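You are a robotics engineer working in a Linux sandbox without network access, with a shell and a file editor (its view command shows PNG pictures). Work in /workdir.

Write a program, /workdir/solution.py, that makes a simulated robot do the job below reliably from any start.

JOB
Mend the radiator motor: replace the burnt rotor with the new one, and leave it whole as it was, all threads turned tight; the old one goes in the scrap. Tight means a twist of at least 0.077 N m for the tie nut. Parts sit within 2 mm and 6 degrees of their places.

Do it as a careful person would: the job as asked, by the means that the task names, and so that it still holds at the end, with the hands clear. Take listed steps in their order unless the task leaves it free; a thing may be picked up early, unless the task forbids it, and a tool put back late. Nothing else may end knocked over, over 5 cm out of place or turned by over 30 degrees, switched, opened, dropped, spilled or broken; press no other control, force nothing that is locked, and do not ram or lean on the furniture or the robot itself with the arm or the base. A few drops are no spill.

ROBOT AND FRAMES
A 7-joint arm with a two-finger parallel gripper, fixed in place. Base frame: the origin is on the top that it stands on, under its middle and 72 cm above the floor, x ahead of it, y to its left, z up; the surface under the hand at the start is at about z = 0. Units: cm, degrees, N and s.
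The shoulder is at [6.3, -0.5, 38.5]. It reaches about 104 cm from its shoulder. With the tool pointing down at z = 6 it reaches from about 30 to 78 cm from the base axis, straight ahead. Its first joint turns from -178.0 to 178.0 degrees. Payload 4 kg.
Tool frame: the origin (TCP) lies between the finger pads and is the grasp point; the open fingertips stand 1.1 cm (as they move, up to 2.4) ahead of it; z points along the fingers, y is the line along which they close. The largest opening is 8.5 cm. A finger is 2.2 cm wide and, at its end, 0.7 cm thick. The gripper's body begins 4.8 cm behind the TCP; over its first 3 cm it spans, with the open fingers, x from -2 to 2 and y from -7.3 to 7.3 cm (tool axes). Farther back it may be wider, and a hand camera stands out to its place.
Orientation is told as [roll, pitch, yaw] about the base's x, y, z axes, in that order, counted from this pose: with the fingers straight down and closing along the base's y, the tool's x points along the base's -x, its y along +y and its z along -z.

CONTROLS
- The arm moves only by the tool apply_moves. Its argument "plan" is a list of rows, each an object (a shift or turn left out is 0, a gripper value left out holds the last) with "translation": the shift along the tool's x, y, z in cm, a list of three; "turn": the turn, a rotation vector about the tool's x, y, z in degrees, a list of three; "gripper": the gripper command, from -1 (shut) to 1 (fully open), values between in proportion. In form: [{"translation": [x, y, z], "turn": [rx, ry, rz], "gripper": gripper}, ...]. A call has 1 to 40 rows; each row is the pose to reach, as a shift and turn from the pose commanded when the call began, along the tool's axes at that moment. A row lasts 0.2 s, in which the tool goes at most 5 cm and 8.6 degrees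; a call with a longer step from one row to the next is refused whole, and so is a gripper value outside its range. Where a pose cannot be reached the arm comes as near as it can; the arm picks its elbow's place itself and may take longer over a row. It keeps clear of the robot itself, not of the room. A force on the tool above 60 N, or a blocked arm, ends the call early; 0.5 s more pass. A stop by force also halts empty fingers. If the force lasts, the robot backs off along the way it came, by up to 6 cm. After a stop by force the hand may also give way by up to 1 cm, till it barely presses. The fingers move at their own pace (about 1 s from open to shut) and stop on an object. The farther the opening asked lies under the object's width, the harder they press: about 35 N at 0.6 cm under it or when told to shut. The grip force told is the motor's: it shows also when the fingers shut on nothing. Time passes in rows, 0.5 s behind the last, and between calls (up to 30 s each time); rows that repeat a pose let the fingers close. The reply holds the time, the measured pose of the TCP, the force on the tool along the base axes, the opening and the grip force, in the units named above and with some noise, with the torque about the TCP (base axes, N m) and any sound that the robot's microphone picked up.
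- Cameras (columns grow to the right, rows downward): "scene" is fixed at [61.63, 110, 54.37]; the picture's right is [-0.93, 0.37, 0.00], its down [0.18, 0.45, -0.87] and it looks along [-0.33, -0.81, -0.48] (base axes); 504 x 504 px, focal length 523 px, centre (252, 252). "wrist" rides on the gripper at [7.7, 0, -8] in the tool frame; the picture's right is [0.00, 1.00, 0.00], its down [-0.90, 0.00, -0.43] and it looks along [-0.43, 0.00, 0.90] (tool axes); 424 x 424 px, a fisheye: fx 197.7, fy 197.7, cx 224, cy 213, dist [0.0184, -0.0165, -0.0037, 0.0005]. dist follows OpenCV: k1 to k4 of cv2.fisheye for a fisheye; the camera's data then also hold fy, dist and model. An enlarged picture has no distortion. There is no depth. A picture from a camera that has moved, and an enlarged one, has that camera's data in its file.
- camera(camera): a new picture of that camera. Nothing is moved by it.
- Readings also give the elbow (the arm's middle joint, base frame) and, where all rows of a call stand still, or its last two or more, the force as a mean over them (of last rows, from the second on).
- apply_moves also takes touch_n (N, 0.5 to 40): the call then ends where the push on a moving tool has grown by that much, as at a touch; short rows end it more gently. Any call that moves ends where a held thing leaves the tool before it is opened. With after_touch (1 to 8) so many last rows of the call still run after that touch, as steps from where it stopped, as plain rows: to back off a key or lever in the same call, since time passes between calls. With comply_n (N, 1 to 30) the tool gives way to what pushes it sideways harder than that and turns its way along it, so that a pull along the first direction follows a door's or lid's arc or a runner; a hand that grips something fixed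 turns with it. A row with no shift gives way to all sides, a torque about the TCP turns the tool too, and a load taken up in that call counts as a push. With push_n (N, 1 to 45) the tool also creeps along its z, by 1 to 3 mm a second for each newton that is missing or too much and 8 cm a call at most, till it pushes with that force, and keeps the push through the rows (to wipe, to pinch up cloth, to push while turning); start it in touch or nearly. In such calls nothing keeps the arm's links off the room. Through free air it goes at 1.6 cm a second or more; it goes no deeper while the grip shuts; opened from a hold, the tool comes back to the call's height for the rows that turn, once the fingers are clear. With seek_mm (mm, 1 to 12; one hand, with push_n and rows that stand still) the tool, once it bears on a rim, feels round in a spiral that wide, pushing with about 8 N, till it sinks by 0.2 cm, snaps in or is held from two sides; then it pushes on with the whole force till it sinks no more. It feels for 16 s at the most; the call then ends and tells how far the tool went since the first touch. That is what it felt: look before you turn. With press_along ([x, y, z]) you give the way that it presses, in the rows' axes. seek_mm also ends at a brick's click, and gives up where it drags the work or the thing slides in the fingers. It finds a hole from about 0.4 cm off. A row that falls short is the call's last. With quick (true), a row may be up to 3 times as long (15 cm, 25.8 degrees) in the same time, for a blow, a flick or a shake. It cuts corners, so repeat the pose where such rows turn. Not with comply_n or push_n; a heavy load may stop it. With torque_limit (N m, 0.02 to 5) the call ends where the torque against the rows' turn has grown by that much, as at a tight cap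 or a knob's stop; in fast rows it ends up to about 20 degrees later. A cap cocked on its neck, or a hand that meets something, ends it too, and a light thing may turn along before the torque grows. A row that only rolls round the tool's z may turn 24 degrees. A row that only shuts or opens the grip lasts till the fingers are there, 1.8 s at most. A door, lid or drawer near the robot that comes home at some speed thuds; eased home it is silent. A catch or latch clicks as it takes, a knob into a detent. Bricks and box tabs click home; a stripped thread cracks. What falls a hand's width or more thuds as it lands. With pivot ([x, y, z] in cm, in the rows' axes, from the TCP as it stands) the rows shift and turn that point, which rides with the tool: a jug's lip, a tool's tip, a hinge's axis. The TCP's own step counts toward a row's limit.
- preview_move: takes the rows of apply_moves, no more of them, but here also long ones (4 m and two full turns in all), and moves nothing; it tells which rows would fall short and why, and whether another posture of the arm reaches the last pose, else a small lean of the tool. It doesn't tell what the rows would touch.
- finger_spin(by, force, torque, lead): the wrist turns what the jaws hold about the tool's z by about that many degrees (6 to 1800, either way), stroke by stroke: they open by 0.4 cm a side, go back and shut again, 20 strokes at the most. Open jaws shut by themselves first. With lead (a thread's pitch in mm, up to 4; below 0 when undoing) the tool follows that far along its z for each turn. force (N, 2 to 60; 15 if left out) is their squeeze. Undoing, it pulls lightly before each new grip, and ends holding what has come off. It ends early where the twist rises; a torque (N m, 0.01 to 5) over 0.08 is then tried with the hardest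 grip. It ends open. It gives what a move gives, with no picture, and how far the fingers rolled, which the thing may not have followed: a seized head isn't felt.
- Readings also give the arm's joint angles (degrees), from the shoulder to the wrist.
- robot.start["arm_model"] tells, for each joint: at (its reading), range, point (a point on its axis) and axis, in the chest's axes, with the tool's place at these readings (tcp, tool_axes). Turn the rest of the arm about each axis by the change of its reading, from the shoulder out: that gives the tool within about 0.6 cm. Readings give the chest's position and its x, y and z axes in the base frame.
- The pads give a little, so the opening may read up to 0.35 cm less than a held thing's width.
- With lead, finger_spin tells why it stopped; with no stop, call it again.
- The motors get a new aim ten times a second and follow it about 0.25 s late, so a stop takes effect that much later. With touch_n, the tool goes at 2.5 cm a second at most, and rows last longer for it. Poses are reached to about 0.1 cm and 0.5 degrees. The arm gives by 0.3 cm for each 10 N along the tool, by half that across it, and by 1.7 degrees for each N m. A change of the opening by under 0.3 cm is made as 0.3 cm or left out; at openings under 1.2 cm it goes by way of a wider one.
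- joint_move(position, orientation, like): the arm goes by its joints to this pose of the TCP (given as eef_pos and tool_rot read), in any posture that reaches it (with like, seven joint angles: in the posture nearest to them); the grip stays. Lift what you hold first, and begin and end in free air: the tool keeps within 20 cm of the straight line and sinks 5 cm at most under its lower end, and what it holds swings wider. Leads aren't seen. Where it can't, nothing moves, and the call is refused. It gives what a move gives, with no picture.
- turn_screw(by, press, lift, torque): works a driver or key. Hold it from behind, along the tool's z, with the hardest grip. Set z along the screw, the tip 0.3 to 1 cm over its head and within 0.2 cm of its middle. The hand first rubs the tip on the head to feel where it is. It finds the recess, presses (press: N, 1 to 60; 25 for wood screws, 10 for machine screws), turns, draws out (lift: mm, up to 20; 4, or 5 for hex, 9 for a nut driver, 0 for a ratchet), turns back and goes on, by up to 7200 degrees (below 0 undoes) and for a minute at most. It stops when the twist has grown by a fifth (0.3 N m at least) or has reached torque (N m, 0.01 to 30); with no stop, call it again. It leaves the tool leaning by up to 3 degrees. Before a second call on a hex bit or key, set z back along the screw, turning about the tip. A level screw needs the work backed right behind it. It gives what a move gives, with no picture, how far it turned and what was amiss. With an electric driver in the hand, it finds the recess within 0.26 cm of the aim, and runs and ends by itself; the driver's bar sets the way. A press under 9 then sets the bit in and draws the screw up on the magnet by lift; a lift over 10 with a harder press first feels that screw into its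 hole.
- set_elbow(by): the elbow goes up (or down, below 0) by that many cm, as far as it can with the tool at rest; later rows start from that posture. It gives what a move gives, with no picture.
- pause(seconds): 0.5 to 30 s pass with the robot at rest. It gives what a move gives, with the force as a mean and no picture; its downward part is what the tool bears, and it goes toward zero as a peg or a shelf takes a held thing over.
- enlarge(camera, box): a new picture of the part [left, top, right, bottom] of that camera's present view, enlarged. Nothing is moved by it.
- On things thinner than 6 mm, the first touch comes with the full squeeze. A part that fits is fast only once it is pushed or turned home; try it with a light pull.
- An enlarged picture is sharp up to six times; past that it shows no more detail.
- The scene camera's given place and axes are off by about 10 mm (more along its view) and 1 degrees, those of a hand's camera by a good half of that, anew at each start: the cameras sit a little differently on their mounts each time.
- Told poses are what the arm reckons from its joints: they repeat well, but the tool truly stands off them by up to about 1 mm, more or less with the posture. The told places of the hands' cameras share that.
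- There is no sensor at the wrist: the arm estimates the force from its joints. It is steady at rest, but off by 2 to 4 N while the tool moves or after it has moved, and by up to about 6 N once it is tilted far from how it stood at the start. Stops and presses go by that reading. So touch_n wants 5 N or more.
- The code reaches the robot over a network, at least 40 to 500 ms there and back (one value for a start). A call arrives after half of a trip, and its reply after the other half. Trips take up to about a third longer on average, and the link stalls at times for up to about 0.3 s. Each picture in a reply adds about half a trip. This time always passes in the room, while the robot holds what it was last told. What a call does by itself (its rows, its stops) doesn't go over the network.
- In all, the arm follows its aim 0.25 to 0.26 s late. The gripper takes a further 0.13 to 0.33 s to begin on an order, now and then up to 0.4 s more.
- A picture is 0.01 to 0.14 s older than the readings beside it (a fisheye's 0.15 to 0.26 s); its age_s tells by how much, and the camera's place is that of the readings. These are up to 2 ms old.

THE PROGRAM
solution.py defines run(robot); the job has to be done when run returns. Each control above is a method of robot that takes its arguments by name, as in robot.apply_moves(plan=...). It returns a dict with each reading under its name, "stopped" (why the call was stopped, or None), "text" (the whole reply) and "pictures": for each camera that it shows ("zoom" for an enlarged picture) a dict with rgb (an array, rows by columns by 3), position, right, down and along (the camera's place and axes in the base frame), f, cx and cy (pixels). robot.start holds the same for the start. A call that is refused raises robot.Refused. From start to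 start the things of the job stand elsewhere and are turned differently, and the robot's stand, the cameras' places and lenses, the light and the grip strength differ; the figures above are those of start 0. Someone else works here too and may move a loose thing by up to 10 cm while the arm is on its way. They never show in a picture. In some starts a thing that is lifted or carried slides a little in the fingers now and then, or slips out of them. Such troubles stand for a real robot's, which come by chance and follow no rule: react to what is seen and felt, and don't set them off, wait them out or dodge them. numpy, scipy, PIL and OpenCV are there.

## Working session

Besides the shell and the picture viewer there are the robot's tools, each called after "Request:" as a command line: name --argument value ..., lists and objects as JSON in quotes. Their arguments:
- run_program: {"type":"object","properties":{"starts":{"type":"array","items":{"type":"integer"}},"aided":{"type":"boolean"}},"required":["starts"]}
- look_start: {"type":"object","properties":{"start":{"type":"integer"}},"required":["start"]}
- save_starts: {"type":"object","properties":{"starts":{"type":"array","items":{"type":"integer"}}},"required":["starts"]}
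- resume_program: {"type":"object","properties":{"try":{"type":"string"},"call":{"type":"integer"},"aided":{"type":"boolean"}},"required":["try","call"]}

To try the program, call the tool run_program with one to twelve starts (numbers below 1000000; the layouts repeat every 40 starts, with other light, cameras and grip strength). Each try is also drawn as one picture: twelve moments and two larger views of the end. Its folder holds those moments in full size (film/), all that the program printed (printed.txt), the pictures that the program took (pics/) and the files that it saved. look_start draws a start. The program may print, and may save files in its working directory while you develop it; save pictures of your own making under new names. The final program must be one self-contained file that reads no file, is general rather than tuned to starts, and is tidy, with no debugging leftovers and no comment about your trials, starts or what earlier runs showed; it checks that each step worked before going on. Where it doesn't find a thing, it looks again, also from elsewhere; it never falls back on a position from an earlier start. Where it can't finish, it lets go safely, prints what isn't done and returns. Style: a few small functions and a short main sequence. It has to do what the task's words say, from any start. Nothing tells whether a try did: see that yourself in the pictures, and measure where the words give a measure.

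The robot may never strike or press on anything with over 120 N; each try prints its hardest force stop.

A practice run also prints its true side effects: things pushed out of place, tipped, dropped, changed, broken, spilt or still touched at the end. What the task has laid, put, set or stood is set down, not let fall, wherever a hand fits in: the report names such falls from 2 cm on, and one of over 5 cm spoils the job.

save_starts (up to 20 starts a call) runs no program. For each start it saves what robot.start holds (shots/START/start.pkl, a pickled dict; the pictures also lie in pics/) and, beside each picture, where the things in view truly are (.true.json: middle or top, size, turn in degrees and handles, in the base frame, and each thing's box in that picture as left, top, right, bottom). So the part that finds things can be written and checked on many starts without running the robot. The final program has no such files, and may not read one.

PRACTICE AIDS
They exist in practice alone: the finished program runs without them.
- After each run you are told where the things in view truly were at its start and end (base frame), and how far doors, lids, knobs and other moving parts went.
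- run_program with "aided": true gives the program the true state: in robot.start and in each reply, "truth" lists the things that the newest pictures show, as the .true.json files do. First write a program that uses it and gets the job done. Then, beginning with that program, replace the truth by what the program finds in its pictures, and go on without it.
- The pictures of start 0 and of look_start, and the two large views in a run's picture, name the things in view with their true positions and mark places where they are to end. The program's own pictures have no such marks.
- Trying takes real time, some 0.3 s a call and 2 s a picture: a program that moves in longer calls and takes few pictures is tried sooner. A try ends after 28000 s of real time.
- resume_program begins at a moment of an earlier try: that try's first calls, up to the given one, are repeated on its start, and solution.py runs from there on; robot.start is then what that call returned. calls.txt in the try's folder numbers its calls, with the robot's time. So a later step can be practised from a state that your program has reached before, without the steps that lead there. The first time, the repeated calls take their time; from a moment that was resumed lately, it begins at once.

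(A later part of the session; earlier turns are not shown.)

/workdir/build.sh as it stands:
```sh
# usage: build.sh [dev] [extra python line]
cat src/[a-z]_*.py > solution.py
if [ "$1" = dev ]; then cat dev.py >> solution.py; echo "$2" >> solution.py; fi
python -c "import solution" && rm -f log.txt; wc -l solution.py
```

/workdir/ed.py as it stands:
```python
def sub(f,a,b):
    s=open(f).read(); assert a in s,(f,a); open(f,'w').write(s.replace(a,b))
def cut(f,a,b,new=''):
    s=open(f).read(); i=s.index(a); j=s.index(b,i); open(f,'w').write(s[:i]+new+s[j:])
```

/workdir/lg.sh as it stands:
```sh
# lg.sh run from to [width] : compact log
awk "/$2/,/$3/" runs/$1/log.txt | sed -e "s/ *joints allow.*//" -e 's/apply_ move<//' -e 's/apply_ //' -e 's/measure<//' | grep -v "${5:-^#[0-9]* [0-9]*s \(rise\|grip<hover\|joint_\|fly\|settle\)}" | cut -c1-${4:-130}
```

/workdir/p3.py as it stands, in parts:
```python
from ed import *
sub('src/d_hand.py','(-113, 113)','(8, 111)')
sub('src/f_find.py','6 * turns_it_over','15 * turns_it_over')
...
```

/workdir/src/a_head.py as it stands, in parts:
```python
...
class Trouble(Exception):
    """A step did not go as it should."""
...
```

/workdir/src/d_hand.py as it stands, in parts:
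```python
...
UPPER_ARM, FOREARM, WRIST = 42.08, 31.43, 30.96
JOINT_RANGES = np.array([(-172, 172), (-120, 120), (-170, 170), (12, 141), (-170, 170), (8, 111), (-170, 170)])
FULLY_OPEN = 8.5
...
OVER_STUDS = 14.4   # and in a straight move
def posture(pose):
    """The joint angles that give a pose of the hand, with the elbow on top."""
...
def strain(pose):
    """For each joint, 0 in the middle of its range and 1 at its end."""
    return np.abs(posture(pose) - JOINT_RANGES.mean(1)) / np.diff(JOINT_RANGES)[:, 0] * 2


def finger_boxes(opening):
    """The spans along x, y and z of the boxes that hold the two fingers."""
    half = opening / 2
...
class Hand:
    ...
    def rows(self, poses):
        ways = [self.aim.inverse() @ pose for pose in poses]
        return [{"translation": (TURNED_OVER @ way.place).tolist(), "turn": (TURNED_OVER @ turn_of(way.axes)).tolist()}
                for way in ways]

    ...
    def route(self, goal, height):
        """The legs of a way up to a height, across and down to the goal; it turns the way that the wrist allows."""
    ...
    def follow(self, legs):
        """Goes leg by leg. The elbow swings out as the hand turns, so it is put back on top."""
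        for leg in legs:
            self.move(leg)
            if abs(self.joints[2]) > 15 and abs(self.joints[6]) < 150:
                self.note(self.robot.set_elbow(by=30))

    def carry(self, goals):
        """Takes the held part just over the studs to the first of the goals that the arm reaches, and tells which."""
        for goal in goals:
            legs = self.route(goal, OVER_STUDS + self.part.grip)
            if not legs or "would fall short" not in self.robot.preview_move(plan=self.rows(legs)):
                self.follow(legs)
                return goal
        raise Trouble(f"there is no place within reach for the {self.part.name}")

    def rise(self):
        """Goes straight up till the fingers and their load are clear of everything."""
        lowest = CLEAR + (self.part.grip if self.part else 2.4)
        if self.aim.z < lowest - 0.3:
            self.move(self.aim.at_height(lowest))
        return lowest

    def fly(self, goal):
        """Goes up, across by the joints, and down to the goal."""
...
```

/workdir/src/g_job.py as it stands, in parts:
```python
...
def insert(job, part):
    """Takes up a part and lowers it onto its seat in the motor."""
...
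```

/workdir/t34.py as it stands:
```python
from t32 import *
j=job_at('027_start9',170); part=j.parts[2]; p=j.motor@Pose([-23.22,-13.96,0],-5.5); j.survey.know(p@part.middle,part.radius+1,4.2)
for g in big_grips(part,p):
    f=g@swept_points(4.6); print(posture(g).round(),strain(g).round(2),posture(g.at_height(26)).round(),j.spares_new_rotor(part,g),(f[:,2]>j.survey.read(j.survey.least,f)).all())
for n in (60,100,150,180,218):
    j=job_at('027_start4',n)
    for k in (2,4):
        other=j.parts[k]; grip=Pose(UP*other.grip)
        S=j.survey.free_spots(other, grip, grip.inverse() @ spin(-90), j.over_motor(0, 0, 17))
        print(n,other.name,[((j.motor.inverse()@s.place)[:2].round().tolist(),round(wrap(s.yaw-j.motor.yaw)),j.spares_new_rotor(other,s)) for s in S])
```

```bash
cd /workdir; cat > /tmp/e.py <<'E'
import sys; sys.path.insert(0,'/workdir')
from ed import *
sub('src/d_hand.py','(12, 141), (-170, 170), (8, 111), (-170, 170)])','(12, 145), (-170, 170), (-30, 111), (-170, 170)])')
sub('src/d_hand.py','''    """For each joint, 0 in the middle of its range and 1 at its end."""
    return np.abs(posture(pose) - JOINT_RANGES.mean(1)) / np.diff(JOINT_RANGES)[:, 0] * 2
''','''    """For each joint, 0 in the middle of its range and 1 at its end."""
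    ranges = JOINT_RANGES.copy()
    if pose.tilt > 8:
        ranges[5, 0] = 8    # with the wrist straight, a leaning hand would swing the elbow out
    return np.abs(posture(pose) - ranges.mean(1)) / np.diff(ranges)[:, 0] * 2
''')
cut('src/d_hand.py','    def carry(self, goals):','    def rise(self):','''    def carry(self, goals):
        """Takes the held part to one of the goals, if it can in a straight move just over the studs; tells to which."""
        if not goals:
            raise Trouble(f"there is no place within reach for the {self.part.name}")
        for goal in goals:
            legs = self.route(goal, OVER_STUDS + self.part.grip)
            if not legs or "would fall short" not in self.robot.preview_move(plan=self.rows(legs)):
                self.follow(legs)
                return goal
        self.fly(goals[0])
        return goals[0]

''')
E
python /tmp/e.py; python t34.py | cut -c1-250; sh build.sh dev
```

```text
[ 11.  46.   0. 131.  -0.   3. -62.] [0.07 0.38 0.   0.79 0.   0.53 0.36] [ 11.  14.   0. 122.  -0.  44. -62.] True True
[ 11.  46.   0. 131.   0.   3. 118.] [0.07 0.38 0.   0.79 0.   0.53 0.69] [ 11.  14.   0. 122.  -0.  44. 118.] True True
60 end cover [([15.0, -10.0], 90, True), ([15.0, -10.0], 120, True), ([-15.0, -10.0], 60, True), ([-15.0, -10.0], 150, True), ([15.0, -10.0], 30, True), ([15.0, -10.0], -90, True), ([15.0, -10.0], -60, True), ([-15.0, -10.0], -30, True), ([14.0, -8.0
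60 brush plate [([-15.0, -10.0], 60, True), ([-17.0, -10.0], 90, True), ([15.0, -10.0], 120, True), ([-15.0, -10.0], 150, True), ([15.0, -10.0], 30, True), ([15.0, -10.0], -90, True), ([15.0, -10.0], -60, True), ([-15.0, -10.0], -30, True), ([14.0, -
100 end cover [([15.0, -10.0], 90, True), ([15.0, -10.0], 120, True), ([-15.0, -10.0], 60, True), ([-15.0, -10.0], 150, True), ([15.0, -10.0], 30, True), ([15.0, -10.0], -90, True), ([15.0, -10.0], -60, True), ([-15.0, -10.0], -30, True), ([14.0, -8.
100 brush plate [([-15.0, -10.0], 60, True), ([-17.0, -10.0], 90, True), ([15.0, -10.0], 120, True), ([-15.0, -10.0], 150, True), ([15.0, -10.0], 30, True), ([15.0, -10.0], -90, True), ([15.0, -10.0], -60, True), ([-15.0, -10.0], -30, True), ([14.0, 
150 end cover [([15.0, -10.0], 90, True), ([15.0, -10.0], 120, True), ([-15.0, -10.0], 60, True), ([-15.0, -10.0], 150, True), ([15.0, -10.0], 30, True), ([15.0, -10.0], -90, True), ([15.0, -10.0], -60, True), ([-15.0, -10.0], -30, True), ([14.0, -8.
150 brush plate [([-15.0, -10.0], 60, True), ([-17.0, -10.0], 90, True), ([15.0, -10.0], 120, True), ([-15.0, -10.0], 150, True), ([15.0, -10.0], 30, True), ([15.0, -10.0], -90, True), ([15.0, -10.0], -60, True), ([-15.0, -10.0], -30, True), ([14.0, 
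180 end cover [([15.0, -10.0], 90, True), ([15.0, -10.0], 120, True), ([-15.0, -10.0], 60, True), ([-15.0, -10.0], 150, True), ([15.0, -10.0], 30, True), ([15.0, -10.0], -90, True), ([15.0, -10.0], -60, True), ([-15.0, -10.0], -30, True), ([14.0, -8.
180 brush plate [([-15.0, -10.0], 60, True), ([-17.0, -10.0], 90, True), ([15.0, -10.0], 120, True), ([-15.0, -10.0], 150, True), ([15.0, -10.0], 30, True), ([15.0, -10.0], -90, True), ([15.0, -10.0], -60, True), ([-15.0, -10.0], -30, True), ([14.0, 
218 end cover [([18.0, -11.0], 120, True), ([16.0, -10.0], 60, True), ([12.0, 12.0], 90, True), ([15.0, -8.0], 30, True), ([15.0, -8.0], -180, True), ([15.0, -8.0], 0, True), ([18.0, -11.0], -60, True), ([19.0, -11.0], -90, True), ([12.0, 12.0], -120
218 brush plate [([12.0, 12.0], 60, True), ([12.0, 12.0], 90, True), ([18.0, -10.0], 120, True), ([15.0, -8.0], 30, True), ([15.0, -8.0], 0, True), ([18.0, -11.0], -60, True), ([15.0, -8.0], -180, True), ([19.0, -11.0], -90, True), ([12.0, 12.0], -12
1288 solution.py
```

Request:
run_program --starts '[4,9,30,22,23,24,25,28,29,32,33,34]' --aided true

```text
start 4: the program ran to its end; ended at 1394 s after 465 calls; force stops 0; side effects: none; picture: runs/028_start4/film.png
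truly, at the start (base frame, cm): new rotor middle [38.0, 32.5, 5.5], turned -54.0 degrees; brush plate middle [29.7, 39.6, 10.1], turned 45.0 degrees; end cover middle [29.7, 39.6, 11.7], turned 45.0 degrees; tie nut middle [25.7, 35.6, 12.8], turned 45.0 degrees; tie nut middle [33.7, 43.6, 12.8], turned 45.0 degrees; scrap top [49.5, 53.7, 0.4], turned 45.0 degrees; leaflet middle [5.6, 52.6, 13.3], turned 42.0 degrees; old pulley middle [15.6, 24.0, 1.7], turned 45.0 degrees
truly, at the end (base frame, cm): brush plate middle [29.8, 39.6, 10.1], turned 45.0 degrees; end cover middle [29.7, 39.6, 11.6], turned 45.0 degrees; tie nut middle [25.7, 35.6, 12.8], turned -106.0 degrees; tie nut middle [33.7, 43.6, 12.8], turned -100.0 degrees; burnt rotor middle [49.5, 52.7, 4.0], turned 29.0 degrees; scrap top [49.5, 53.7, 0.4], turned 45.0 degrees; scrap tray middle [49.5, 53.7, 2.0], turned 45.0 degrees; old pulley middle [15.6, 24.0, 1.7], turned 45.0 degrees; leaflet middle [5.6, 52.6, 13.3], turned 42.0 degrees; old pulley middle [36.8, 70.7, 1.7], turned 45.0 degrees
[1394s #465] The motor is mended.

start 9: the program ran to its end; ended at 1463 s after 461 calls; force stops 0; side effects: none; picture: runs/028_start9/film.png
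truly, at the start (base frame, cm): new rotor middle [32.1, 19.2, 5.5], turned 64.0 degrees; brush plate middle [43.8, 32.5, 10.1], turned 45.0 degrees; end cover middle [43.8, 32.5, 11.7], turned 45.0 degrees; tie nut middle [39.8, 28.5, 12.8], turned 45.0 degrees; tie nut middle [47.9, 36.6, 12.8], turned 45.0 degrees; scrap top [63.6, 46.7, 0.4], turned 45.0 degrees; leaflet middle [18.6, 42.9, 13.3], turned 30.0 degrees; old pulley middle [32.1, 19.2, 1.7], turned 64.0 degrees
truly, at the end (base frame, cm): brush plate middle [43.8, 32.5, 10.1], turned 45.0 degrees; end cover middle [43.9, 32.6, 11.6], turned 45.0 degrees; tie nut middle [39.8, 28.5, 12.8], turned 75.0 degrees; tie nut middle [47.9, 36.6, 12.8], turned 10.0 degrees; burnt rotor middle [64.3, 45.7, 4.0], turned 73.0 degrees; scrap top [63.6, 46.7, 0.4], turned 45.0 degrees; old pulley middle [32.1, 19.2, 1.7], turned 64.0 degrees; leaflet middle [18.6, 42.9, 13.3], turned 30.0 degrees; scrap tray middle [63.6, 46.7, 2.0], turned 45.0 degrees; old pulley middle [50.9, 63.6, 1.7], turned 45.0 degrees
[1463s #461] The motor is mended.

start 30: the program ran to its end; ended at 1421 s after 466 calls; force stops 0; side effects: none; picture: runs/028_start30/film.png
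truly, at the start (base frame, cm): new rotor middle [20.3, 30.7, 5.5], turned 107.0 degrees; brush plate middle [23.0, 49.0, 10.1], turned 90.0 degrees; end cover middle [23.0, 49.0, 11.7], turned 90.0 degrees; tie nut middle [23.0, 43.3, 12.8], turned 90.0 degrees; tie nut middle [23.0, 54.7, 12.8], turned 90.0 degrees; scrap top [27.0, 73.0, 0.4], turned 90.0 degrees; leaflet middle [-4.0, 44.7, 13.3], turned 82.0 degrees
truly, at the end (base frame, cm): brush plate middle [23.0, 49.0, 10.1], turned 90.0 degrees; end cover middle [23.0, 49.1, 11.6], turned 90.0 degrees; tie nut middle [23.0, 43.3, 12.8], turned 66.0 degrees; tie nut middle [23.0, 54.7, 12.8], turned -118.0 degrees; burnt rotor middle [27.8, 74.0, 4.0], turned 121.0 degrees; scrap top [27.0, 73.0, 0.4], turned 90.0 degrees; old pulley middle [20.3, 30.7, 1.7], turned 107.0 degrees; leaflet middle [-4.0, 44.7, 13.3], turned 82.0 degrees; scrap tray middle [27.0, 73.0, 2.0], turned 90.0 degrees; old pulley middle [6.0, 76.0, 1.7], turned 90.0 degrees
[1421s #466] The motor is mended.

start 22: the program ran to its end; ended at 1521 s after 481 calls; force stops 0; side effects: none; picture: runs/028_start22/film.png
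truly, at the start (base frame, cm): new rotor middle [73.3, 22.8, 5.5], turned -169.0 degrees; brush plate middle [51.0, 23.0, 10.1], turned -180.0 degrees; end cover middle [51.0, 23.0, 11.7], turned -180.0 degrees; tie nut middle [56.7, 23.0, 12.8], turned -180.0 degrees; tie nut middle [45.3, 23.0, 12.8], turned -180.0 degrees; scrap top [27.0, 27.0, 0.4], turned 180.0 degrees; old pulley middle [24.0, 6.0, 1.7], turned 180.0 degrees; leaflet middle [61.1, -2.0, 13.3], turned -175.0 degrees; scrap tray middle [27.0, 27.0, 2.0], turned 180.0 degrees
truly, at the end (base frame, cm): brush plate middle [51.0, 23.0, 10.1], turned -180.0 degrees; end cover middle [51.0, 23.0, 11.6], turned 180.0 degrees; tie nut middle [56.7, 23.0, 12.8], turned 33.0 degrees; tie nut middle [45.3, 23.0, 12.8], turned 146.0 degrees; burnt rotor middle [26.6, 27.6, 4.0], turned 179.0 degrees; scrap top [27.0, 27.0, 0.4], turned -180.0 degrees; old pulley middle [73.3, 22.8, 1.7], turned -169.0 degrees; leaflet middle [61.1, -2.0, 13.3], turned -175.0 degrees; scrap tray middle [27.0, 27.0, 2.0], turned -180.0 degrees; old pulley middle [24.0, 6.0, 1.7], turned 180.0 degrees
[939s #340] fit: the end cover has left the fingers
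[1521s #481] The motor is mended.

start 23: the program ran to its end; ended at 1511 s after 466 calls; force stops 0; side effects: none; picture: runs/028_start23/film.png
truly, at the start (base frame, cm): new rotor middle [69.8, -27.8, 5.5], turned 149.0 degrees; brush plate middle [52.3, -19.8, 10.1], turned 135.0 degrees; end cover middle [52.3, -19.8, 11.7], turned 135.0 degrees; tie nut middle [56.4, -23.8, 12.8], turned 135.0 degrees; tie nut middle [48.3, -15.8, 12.8], turned 135.0 degrees; scrap top [38.2, 0.0, 0.4], turned 135.0 degrees; scrap tray middle [38.2, 0.0, 2.0], turned 135.0 degrees
truly, at the end (base frame, cm): brush plate middle [52.4, -19.8, 10.1], turned 135.0 degrees; end cover middle [52.4, -19.8, 11.6], turned 135.0 degrees; tie nut middle [56.4, -23.8, 12.8], turned 108.0 degrees; tie nut middle [48.3, -15.8, 12.8], turned -17.0 degrees; burnt rotor middle [37.9, -0.9, 4.0], turned 136.0 degrees; scrap top [38.2, 0.0, 0.4], turned 135.0 degrees; old pulley middle [69.8, -27.8, 1.7], turned 149.0 degrees; scrap tray middle [38.2, 0.0, 2.0], turned 135.0 degrees; leaflet middle [18.8, -38.5, 13.3], turned 142.0 degrees; old pulley middle [21.2, -12.7, 1.7], turned 135.0 degrees
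[1510s #466] The motor is mended.

start 24: the program ran to its end; ended at 1477 s after 497 calls; force stops 0; side effects: none; picture: runs/028_start24/film.png
truly, at the start (base frame, cm): new rotor middle [37.9, 10.2, 5.5], turned 71.0 degrees; brush plate middle [50.9, 25.5, 10.1], turned 45.0 degrees; end cover middle [50.9, 25.5, 11.7], turned 45.0 degrees; tie nut middle [46.9, 21.4, 12.8], turned 45.0 degrees; tie nut middle [54.9, 29.5, 12.8], turned 45.0 degrees; scrap top [70.7, 39.6, 0.4], turned 45.0 degrees; leaflet middle [29.6, 37.9, 13.3], turned 35.0 degrees; old pulley middle [37.9, 10.2, 1.7], turned 71.0 degrees
truly, at the end (base frame, cm): brush plate middle [50.9, 25.5, 10.1], turned 45.0 degrees; end cover middle [50.9, 25.5, 11.6], turned 45.0 degrees; tie nut middle [46.9, 21.4, 12.8], turned 18.0 degrees; tie nut middle [54.9, 29.5, 12.8], turned -109.0 degrees; burnt rotor middle [72.6, 39.0, 4.0], turned 75.0 degrees; scrap top [70.7, 39.6, 0.4], turned 45.0 degrees; old pulley middle [37.9, 10.2, 1.7], turned 71.0 degrees; leaflet middle [29.6, 37.9, 13.3], turned 35.0 degrees; scrap tray middle [70.7, 39.6, 2.0], turned 45.0 degrees; old pulley middle [58.0, 56.6, 1.7], turned 45.0 degrees
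[1477s #497] The motor is mended.

start 25: the program ran to its end; ended at 1519 s after 464 calls; force stops 0; side effects: none; picture: runs/028_start25/film.png
truly, at the start (base frame, cm): new rotor middle [69.3, -31.6, 5.5], turned 116.0 degrees; brush plate middle [52.3, -19.8, 10.1], turned 135.0 degrees; end cover middle [52.3, -19.8, 11.7], turned 135.0 degrees; tie nut middle [56.4, -23.8, 12.8], turned 135.0 degrees; tie nut middle [48.3, -15.8, 12.8], turned 135.0 degrees; scrap top [38.2, 0.0, 0.4], turned 135.0 degrees; scrap tray middle [38.2, 0.0, 2.0], turned 135.0 degrees
truly, at the end (base frame, cm): brush plate middle [52.3, -19.8, 10.1], turned 135.0 degrees; end cover middle [52.3, -19.7, 11.6], turned 135.0 degrees; tie nut middle [56.4, -23.8, 12.8], turned -13.0 degrees; tie nut middle [48.3, -15.8, 12.8], turned -17.0 degrees; burnt rotor middle [39.2, -0.1, 4.2], turned 122.0 degrees; scrap top [38.2, 0.0, 0.4], turned 135.0 degrees; old pulley middle [69.3, -31.6, 1.7], turned 116.0 degrees; leaflet middle [41.5, -43.6, 13.3], turned 148.0 degrees; scrap tray middle [38.2, 0.0, 2.0], turned 135.0 degrees; old pulley middle [21.2, -12.7, 1.7], turned 135.0 degrees
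[1519s #464] The motor is mended.

start 28: the program ran to its end; ended at 1489 s after 456 calls; force stops 0; side effects: none; picture: runs/028_start28/film.png
truly, at the start (base frame, cm): new rotor middle [35.7, 31.2, 5.5], turned 130.0 degrees; brush plate middle [28.0, 54.0, 10.1], turned 90.0 degrees; end cover middle [28.0, 54.0, 11.7], turned 90.0 degrees; tie nut middle [28.0, 48.3, 12.8], turned 90.0 degrees; tie nut middle [28.0, 59.7, 12.8], turned 90.0 degrees; scrap top [32.0, 78.0, 0.4], turned 90.0 degrees; leaflet middle [-2.1, 43.1, 13.3], turned 98.0 degrees; old pulley middle [35.7, 31.2, 1.7], turned 130.0 degrees
truly, at the end (base frame, cm): brush plate middle [28.0, 54.0, 10.1], turned 90.0 degrees; end cover middle [28.0, 54.0, 11.6], turned 90.0 degrees; tie nut middle [28.0, 48.3, 12.8], turned -55.0 degrees; tie nut middle [28.0, 59.7, 12.8], turned -59.0 degrees; burnt rotor middle [32.3, 78.8, 4.0], turned 136.0 degrees; scrap top [32.0, 78.0, 0.4], turned 90.0 degrees; old pulley middle [35.7, 31.2, 1.7], turned 130.0 degrees; leaflet middle [-2.1, 43.1, 13.3], turned 98.0 degrees; scrap tray middle [32.0, 78.0, 2.0], turned 90.0 degrees; old pulley middle [11.0, 81.0, 1.7], turned 90.0 degrees
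[1489s #456] The motor is mended.

start 29: the program ran to its end; ended at 1648 s after 551 calls; force stops 0; side effects: none; picture: runs/028_start29/film.png
truly, at the start (base frame, cm): new rotor middle [36.3, 5.3, 5.5], turned 53.0 degrees; brush plate middle [58.0, 18.4, 10.1], turned 45.0 degrees; end cover middle [58.0, 18.4, 11.7], turned 45.0 degrees; tie nut middle [54.0, 14.4, 12.8], turned 45.0 degrees; tie nut middle [62.0, 22.4, 12.8], turned 45.0 degrees; scrap top [77.8, 32.5, 0.4], turned 45.0 degrees; leaflet middle [31.0, 39.8, 13.3], turned 54.0 degrees; old pulley middle [36.3, 5.3, 1.7], turned 53.0 degrees
truly, at the end (base frame, cm): brush plate middle [58.0, 18.5, 10.1], turned 45.0 degrees; end cover middle [58.0, 18.4, 11.6], turned 45.0 degrees; tie nut middle [54.0, 14.4, 12.8], turned -163.0 degrees; tie nut middle [62.0, 22.4, 12.8], turned -169.0 degrees; burnt rotor middle [76.2, 32.1, 4.2], turned 85.0 degrees; scrap top [77.8, 32.5, 0.4], turned 45.0 degrees; old pulley middle [36.3, 5.3, 1.7], turned 53.0 degrees; leaflet middle [31.0, 39.8, 13.3], turned 54.0 degrees; scrap tray middle [77.8, 32.5, 2.0], turned 45.0 degrees; old pulley middle [65.1, 49.5, 1.7], turned 45.0 degrees
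[1648s #551] The motor is mended.

start 32: the program ran to its end; ended at 1433 s after 467 calls; force stops 0; side effects: none; picture: runs/028_start32/film.png
truly, at the start (base frame, cm): new rotor middle [73.8, 17.9, 5.5], turned -179.0 degrees; brush plate middle [51.0, 23.0, 10.1], turned -180.0 degrees; end cover middle [51.0, 23.0, 11.7], turned -180.0 degrees; tie nut middle [56.7, 23.0, 12.8], turned -180.0 degrees; tie nut middle [45.3, 23.0, 12.8], turned -180.0 degrees; scrap top [27.0, 27.0, 0.4], turned 180.0 degrees; leaflet middle [63.2, -7.5, 13.3], turned -170.0 degrees; old pulley middle [24.0, 6.0, 1.7], turned 180.0 degrees; old pulley middle [73.8, 17.9, 1.7], turned -179.0 degrees
truly, at the end (base frame, cm): brush plate middle [51.0, 23.0, 10.1], turned 180.0 degrees; end cover middle [51.1, 23.0, 11.6], turned -180.0 degrees; tie nut middle [56.7, 23.0, 12.8], turned 35.0 degrees; tie nut middle [45.3, 23.0, 12.8], turned 26.0 degrees; burnt rotor middle [27.8, 27.7, 4.2], turned 173.0 degrees; scrap top [27.0, 27.0, 0.4], turned -180.0 degrees; old pulley middle [73.8, 17.9, 1.7], turned -179.0 degrees; leaflet middle [63.2, -7.5, 13.3], turned -170.0 degrees; scrap tray middle [27.0, 27.0, 2.0], turned -180.0 degrees; old pulley middle [24.0, 6.0, 1.7], turned 180.0 degrees
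[1433s #467] The motor is mended.

start 33: the program ran to its end; ended at 1517 s after 498 calls; force stops 0; side effects: none; picture: runs/028_start33/film.png
truly, at the start (base frame, cm): new rotor middle [10.9, 33.0, 5.5], turned 87.0 degrees; brush plate middle [23.0, 54.0, 10.1], turned 90.0 degrees; end cover middle [23.0, 54.0, 11.7], turned 90.0 degrees; tie nut middle [23.0, 48.3, 12.8], turned 90.0 degrees; tie nut middle [23.0, 59.7, 12.8], turned 90.0 degrees; scrap top [27.0, 78.0, 0.4], turned 90.0 degrees
truly, at the end (base frame, cm): brush plate middle [23.0, 54.1, 10.1], turned 90.0 degrees; end cover middle [23.0, 54.0, 11.6], turned 90.0 degrees; tie nut middle [23.0, 48.3, 12.8], turned 57.0 degrees; tie nut middle [23.0, 59.7, 12.8], turned -122.0 degrees; burnt rotor middle [26.2, 73.5, 4.0], turned 156.0 degrees; old pulley middle [10.9, 33.0, 1.7], turned 87.0 degrees; leaflet middle [-10.3, 50.2, 13.3], turned 87.0 degrees; scrap tray middle [27.0, 78.0, 2.0], turned 90.0 degrees; old pulley middle [6.0, 81.0, 1.7], turned 90.0 degrees
[760s #244] fit: it found no way there; nothing moved
[765s #249] fit: it found no way there; nothing moved
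[771s #254] fit: it found no way there; nothing moved
[776s #259] fit: it found no way there; nothing moved
[782s #264] fit: it found no way there; nothing moved
[1517s #493] The motor is mended.

start 34: the program ran to its end; ended at 1441 s after 468 calls; force stops 0; side effects: none; picture: runs/028_start34/film.png
truly, at the start (base frame, cm): new rotor middle [72.2, -27.7, 5.5], turned 171.0 degrees; brush plate middle [52.3, -19.8, 10.1], turned 135.0 degrees; end cover middle [52.3, -19.8, 11.7], turned 135.0 degrees; tie nut middle [56.4, -23.8, 12.8], turned 135.0 degrees; tie nut middle [48.3, -15.8, 12.8], turned 135.0 degrees; scrap top [38.2, 0.0, 0.4], turned 135.0 degrees; leaflet middle [18.4, -40.3, 13.3], turned 133.0 degrees; old pulley middle [21.2, -12.7, 1.7], turned 135.0 degrees
truly, at the end (base frame, cm): brush plate middle [52.3, -19.8, 10.1], turned 135.0 degrees; end cover middle [52.3, -19.8, 11.6], turned 135.0 degrees; tie nut middle [56.4, -23.8, 12.8], turned 110.0 degrees; tie nut middle [48.3, -15.8, 12.8], turned -17.0 degrees; burnt rotor middle [37.2, -0.4, 4.0], turned 134.0 degrees; scrap top [38.2, 0.0, 0.4], turned 135.0 degrees; old pulley middle [72.2, -27.7, 1.7], turned 171.0 degrees; scrap tray middle [38.2, 0.0, 2.0], turned 135.0 degrees; old pulley middle [21.2, -12.7, 1.7], turned 135.0 degrees; leaflet middle [18.4, -40.3, 13.3], turned 133.0 degrees
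[1441s #468] The motor is mended.
```

```bash
cd /workdir; sh lg.sh 028_start33 "===== scrap" "===== fit brush" 210 "^xx" | grep -v "match\|refine" | head -75 | cut -c1-230 | sed -e "s/'position': //; s/'orientation': //; s/\(\.[0-9]\)[0-9]*/\1/g" | tail -62
```

```text
#227 732s follow<carry m[0.0 -0.0 24.5] y90.1 t0.2 F[1 1 -5] w2.7 q[1 -72] 
#228 734s follow<carry m[12.0 -2.1 24.6] y112.6 t15.0 F[-1 0 -5] w2.7 q[2 -60] 
#229 735s follow<carry m[23.9 -4.2 24.5] y135.2 t29.7 F[-1 -1 -6] w2.7 q[2 -44] 
#230 737s follow<carry m[24.1 -4.2 14.8] y135.0 t30.1 F[-0 1 -3] w2.7 q[4 -48] 
#231 742s scrap m[24.0 -4.2 9.4] y135.0 t30.7 F[-2 2 -2] w2.7 q[6 -51] stopped in row 20: TOUCH
#232 744s lay_down<scrap m[23.0 -3.2 8.6] y135.1 t30.2 F[0 0 0] w2.6 q[6 -53] 
#233 745s lay_down<scrap m[22.3 -2.5 7.4] y135.0 t30.4 F[-0 1 -1] w2.6 q[7 -55] 
#234 747s grip<let_go<scrap m[22.2 -2.5 7.3] y135.0 t29.9 F[-0 -1 -0] w4.3 q[7 -54] 
#235 749s let_go<scrap m[20.8 -1.0 10.8] y135.0 t29.9 F[2 1 -2] w4.3 q[8 -55] 
#236 750s rise<fly m[20.8 -1.0 20.0] y134.9 t29.9 F[-1 1 -1] w4.3 q[5 -51] 
#237 753s joint_ fly<take_survey<scrap m[-0.0 -0.0 38.0] y89.9 t0.3 F[0 1 -2] w4.3 q[1 -72] 
#238 754s fly<take_survey m[-0.0 -0.0 37.9] y90.0 t0.2 F[1 1 -1] w4.3 q[1 -72] 
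===== fit new rotor real 579
#241 756s joint_ fly<take_survey<pick_squarely m[-0.0 -0.0 37.9] y90.0 t0.2 F[1 1 -1] w4.3 q[1 -72] 
#242 757s fly<take_survey m[-0.0 -0.0 37.9] y90.0 t0.2 F[1 1 -1] w4.3 q[1 -72] 
#244 760s grip<hover<locate m[-0.0 -0.0 37.9] y90.0 t0.2 F[1 1 -1] w7.6 q[1 -72] 
REFUSED joint_move it found no way there; nothing moved {[8.9, 32.0, 19.9], 'like': [84.7, 21.8, 0.0, 126.3, -0.0, 31.8
PRINT fit: it found no way there; nothing moved
#245 761s grip m[-0.0 -0.0 37.9] y90.0 t0.2 F[1 1 -1] w8.5 q[1 -72] 
#246 762s joint_ fly<take_survey<pick_squarely m[-0.0 -0.0 37.9] y90.0 t0.2 F[1 1 -1] w8.5 q[1 -72] 
#247 763s fly<take_survey m[-0.0 -0.0 37.9] y90.0 t0.2 F[1 1 -1] w8.5 q[1 -72] 
#249 765s grip<hover<locate m[-0.0 -0.0 37.9] y90.0 t0.2 F[1 1 -2] w7.6 q[1 -72] 
REFUSED joint_move it found no way there; nothing moved {[8.6, 33.2, 19.9], 'like': [85.4, 22.8, 0.0, 124.3, -0.0, 32.7
PRINT fit: it found no way there; nothing moved
#250 767s grip m[-0.0 -0.0 37.9] y90.0 t0.2 F[1 1 -1] w8.5 q[1 -72] 
#251 768s joint_ fly<take_survey<pick_squarely m[-0.0 -0.0 37.9] y90.0 t0.2 F[1 1 -1] w8.5 q[1 -72] 
#252 769s fly<take_survey m[-0.0 -0.0 37.9] y90.0 t0.2 F[1 1 -1] w8.5 q[1 -72] 
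#254 771s grip<hover<locate m[-0.0 -0.0 37.9] y90.0 t0.2 F[1 1 -1] w7.6 q[1 -72] 
REFUSED joint_move it found no way there; nothing moved {[9.2, 31.2, 19.9], 'like': [84.0, 21.1, 0.0, 127.6, -0.0, 31.1
PRINT fit: it found no way there; nothing moved
#255 772s grip m[-0.0 -0.0 37.9] y90.0 t0.2 F[1 1 -1] w8.5 q[1 -72] 
#256 773s joint_ fly<take_survey<pick_squarely m[-0.0 -0.0 37.9] y90.0 t0.2 F[1 1 -1] w8.5 q[1 -72] 
#257 774s fly<take_survey m[-0.0 -0.0 37.9] y90.0 t0.2 F[1 1 -1] w8.5 q[1 -72] 
#259 776s grip<hover<locate m[-0.0 -0.0 37.9] y90.0 t0.2 F[1 1 -1] w7.6 q[1 -72] 
REFUSED joint_move it found no way there; nothing moved {[9.5, 30.9, 19.9], 'like': [83.5, 20.8, 0.0, 128.2, -0.0, 30.8
PRINT fit: it found no way there; nothing moved
#260 778s grip m[-0.0 -0.0 37.9] y90.0 t0.2 F[1 1 -1] w8.5 q[1 -72] 
#261 779s joint_ fly<take_survey<pick_squarely m[-0.0 -0.0 37.9] y90.0 t0.2 F[1 1 -1] w8.5 q[1 -72] 
#262 780s fly<take_survey m[-0.0 -0.0 37.9] y90.0 t0.2 F[1 1 -1] w8.5 q[1 -72] 
#264 782s grip<hover<locate m[-0.0 -0.0 37.9] y90.0 t0.2 F[1 1 -1] w7.6 q[1 -72] 
REFUSED joint_move it found no way there; nothing moved {[9.2, 33.7, 19.9], 'like': [84.4, 23.3, 0.0, 123.3, 6.3e-15
PRINT fit: it found no way there; nothing moved
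#265 784s grip m[-0.0 -0.0 37.9] y90.0 t0.2 F[1 1 -1] w8.5 q[1 -72] 
#266 785s joint_ fly<take_survey<pick_squarely m[-0.0 -0.0 37.9] y90.0 t0.2 F[1 1 -1] w8.5 q[1 -72] 
#267 786s fly<take_survey m[-0.0 -0.0 37.9] y90.0 t0.2 F[1 1 -1] w8.5 q[1 -72] 
#269 788s grip<hover<locate m[-0.0 -0.0 37.9] y90.0 t0.2 F[1 1 -1] w7.6 q[1 -72] 
#270 792s joint_ fly<hover<locate m[-23.9 12.6 19.9] y159.8 t0.2 F[1 1 -0] w7.6 q[-1 -12] 
#271 794s approach<fly m[-23.9 12.5 17.0] y159.7 t0.2 F[1 -0 -0] w7.6 q[-1 -12] 
   RECOG new rotor fit 0.7 m[-20.9 12.2 -0.0] y-90.1 t0.0 rotor err[0.1 -0.0 -0.0] dyaw-87.0 ttilt0
#273 796s grip<straddle<take_hold m[-23.9 12.5 17.0] y159.7 t0.2 F[1 -0 -0] w4.3 q[-1 -12] 
#274 798s approach<straddle m[-20.9 12.1 14.2] y159.7 t0.2 F[-0 0 1] w4.3 q[-1 -12] 
#275 801s approach<straddle m[-20.9 12.2 10.1] y159.7 t0.2 F[-1 1 1] w4.3 q[-1 -12] 
#276 803s grip<take_hold<pick m[-20.9 12.2 10.1] y159.7 t0.2 F[-0 1 1] w2.6 q[-1 -12] 
#277 805s pick<pick_squarely m[-20.9 12.2 13.6] y159.7 t0.2 F[1 1 -7] w2.6 q[-1 -12] 
#279 807s follow<carry m[-20.9 12.2 24.6] y159.7 t0.2 F[-1 1 -6] w2.6 q[-2 -12] 
#280 809s follow<carry m[-10.4 6.0 24.6] y124.8 t0.2 F[0 1 -6] w2.6 q[8 -36] 
#281 811s follow<carry m[0.0 0.0 24.5] y90.0 t0.1 F[1 2 -4] w2.6 q[16 -63] 
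#282 812s set_el follow<carry<insert m[-0.0 0.0 24.5] y90.1 t0.1 F[1 2 -4] w2.6 q[16 -63]  out of reach, approached as far as the arm can: row 1
   HELD new rotor [0.0 -0.1 -10.2] moved [0.0 -0.1 -0.0] turned [-0.1 0.1 0.0] share 0.6 rotor err[0.1 -0.1 -0.0] dyaw71.2 ttilt0
#284 813s insert<fit m[-0.0 -0.0 24.6] y90.1 t0.1 F[-2 1 -5] w2.6 q[16 -63] 
#285 815s insert<fit m[-0.1 -0.0 15.9] y90.1 t0.1 F[1 1 -4] w2.6 q[15 -62] 
#286 818s lower<insert m[-0.0 -0.0 12.5] y90.1 t0.1 F[0 1 -4] w2.6 q[14 -61] 
```

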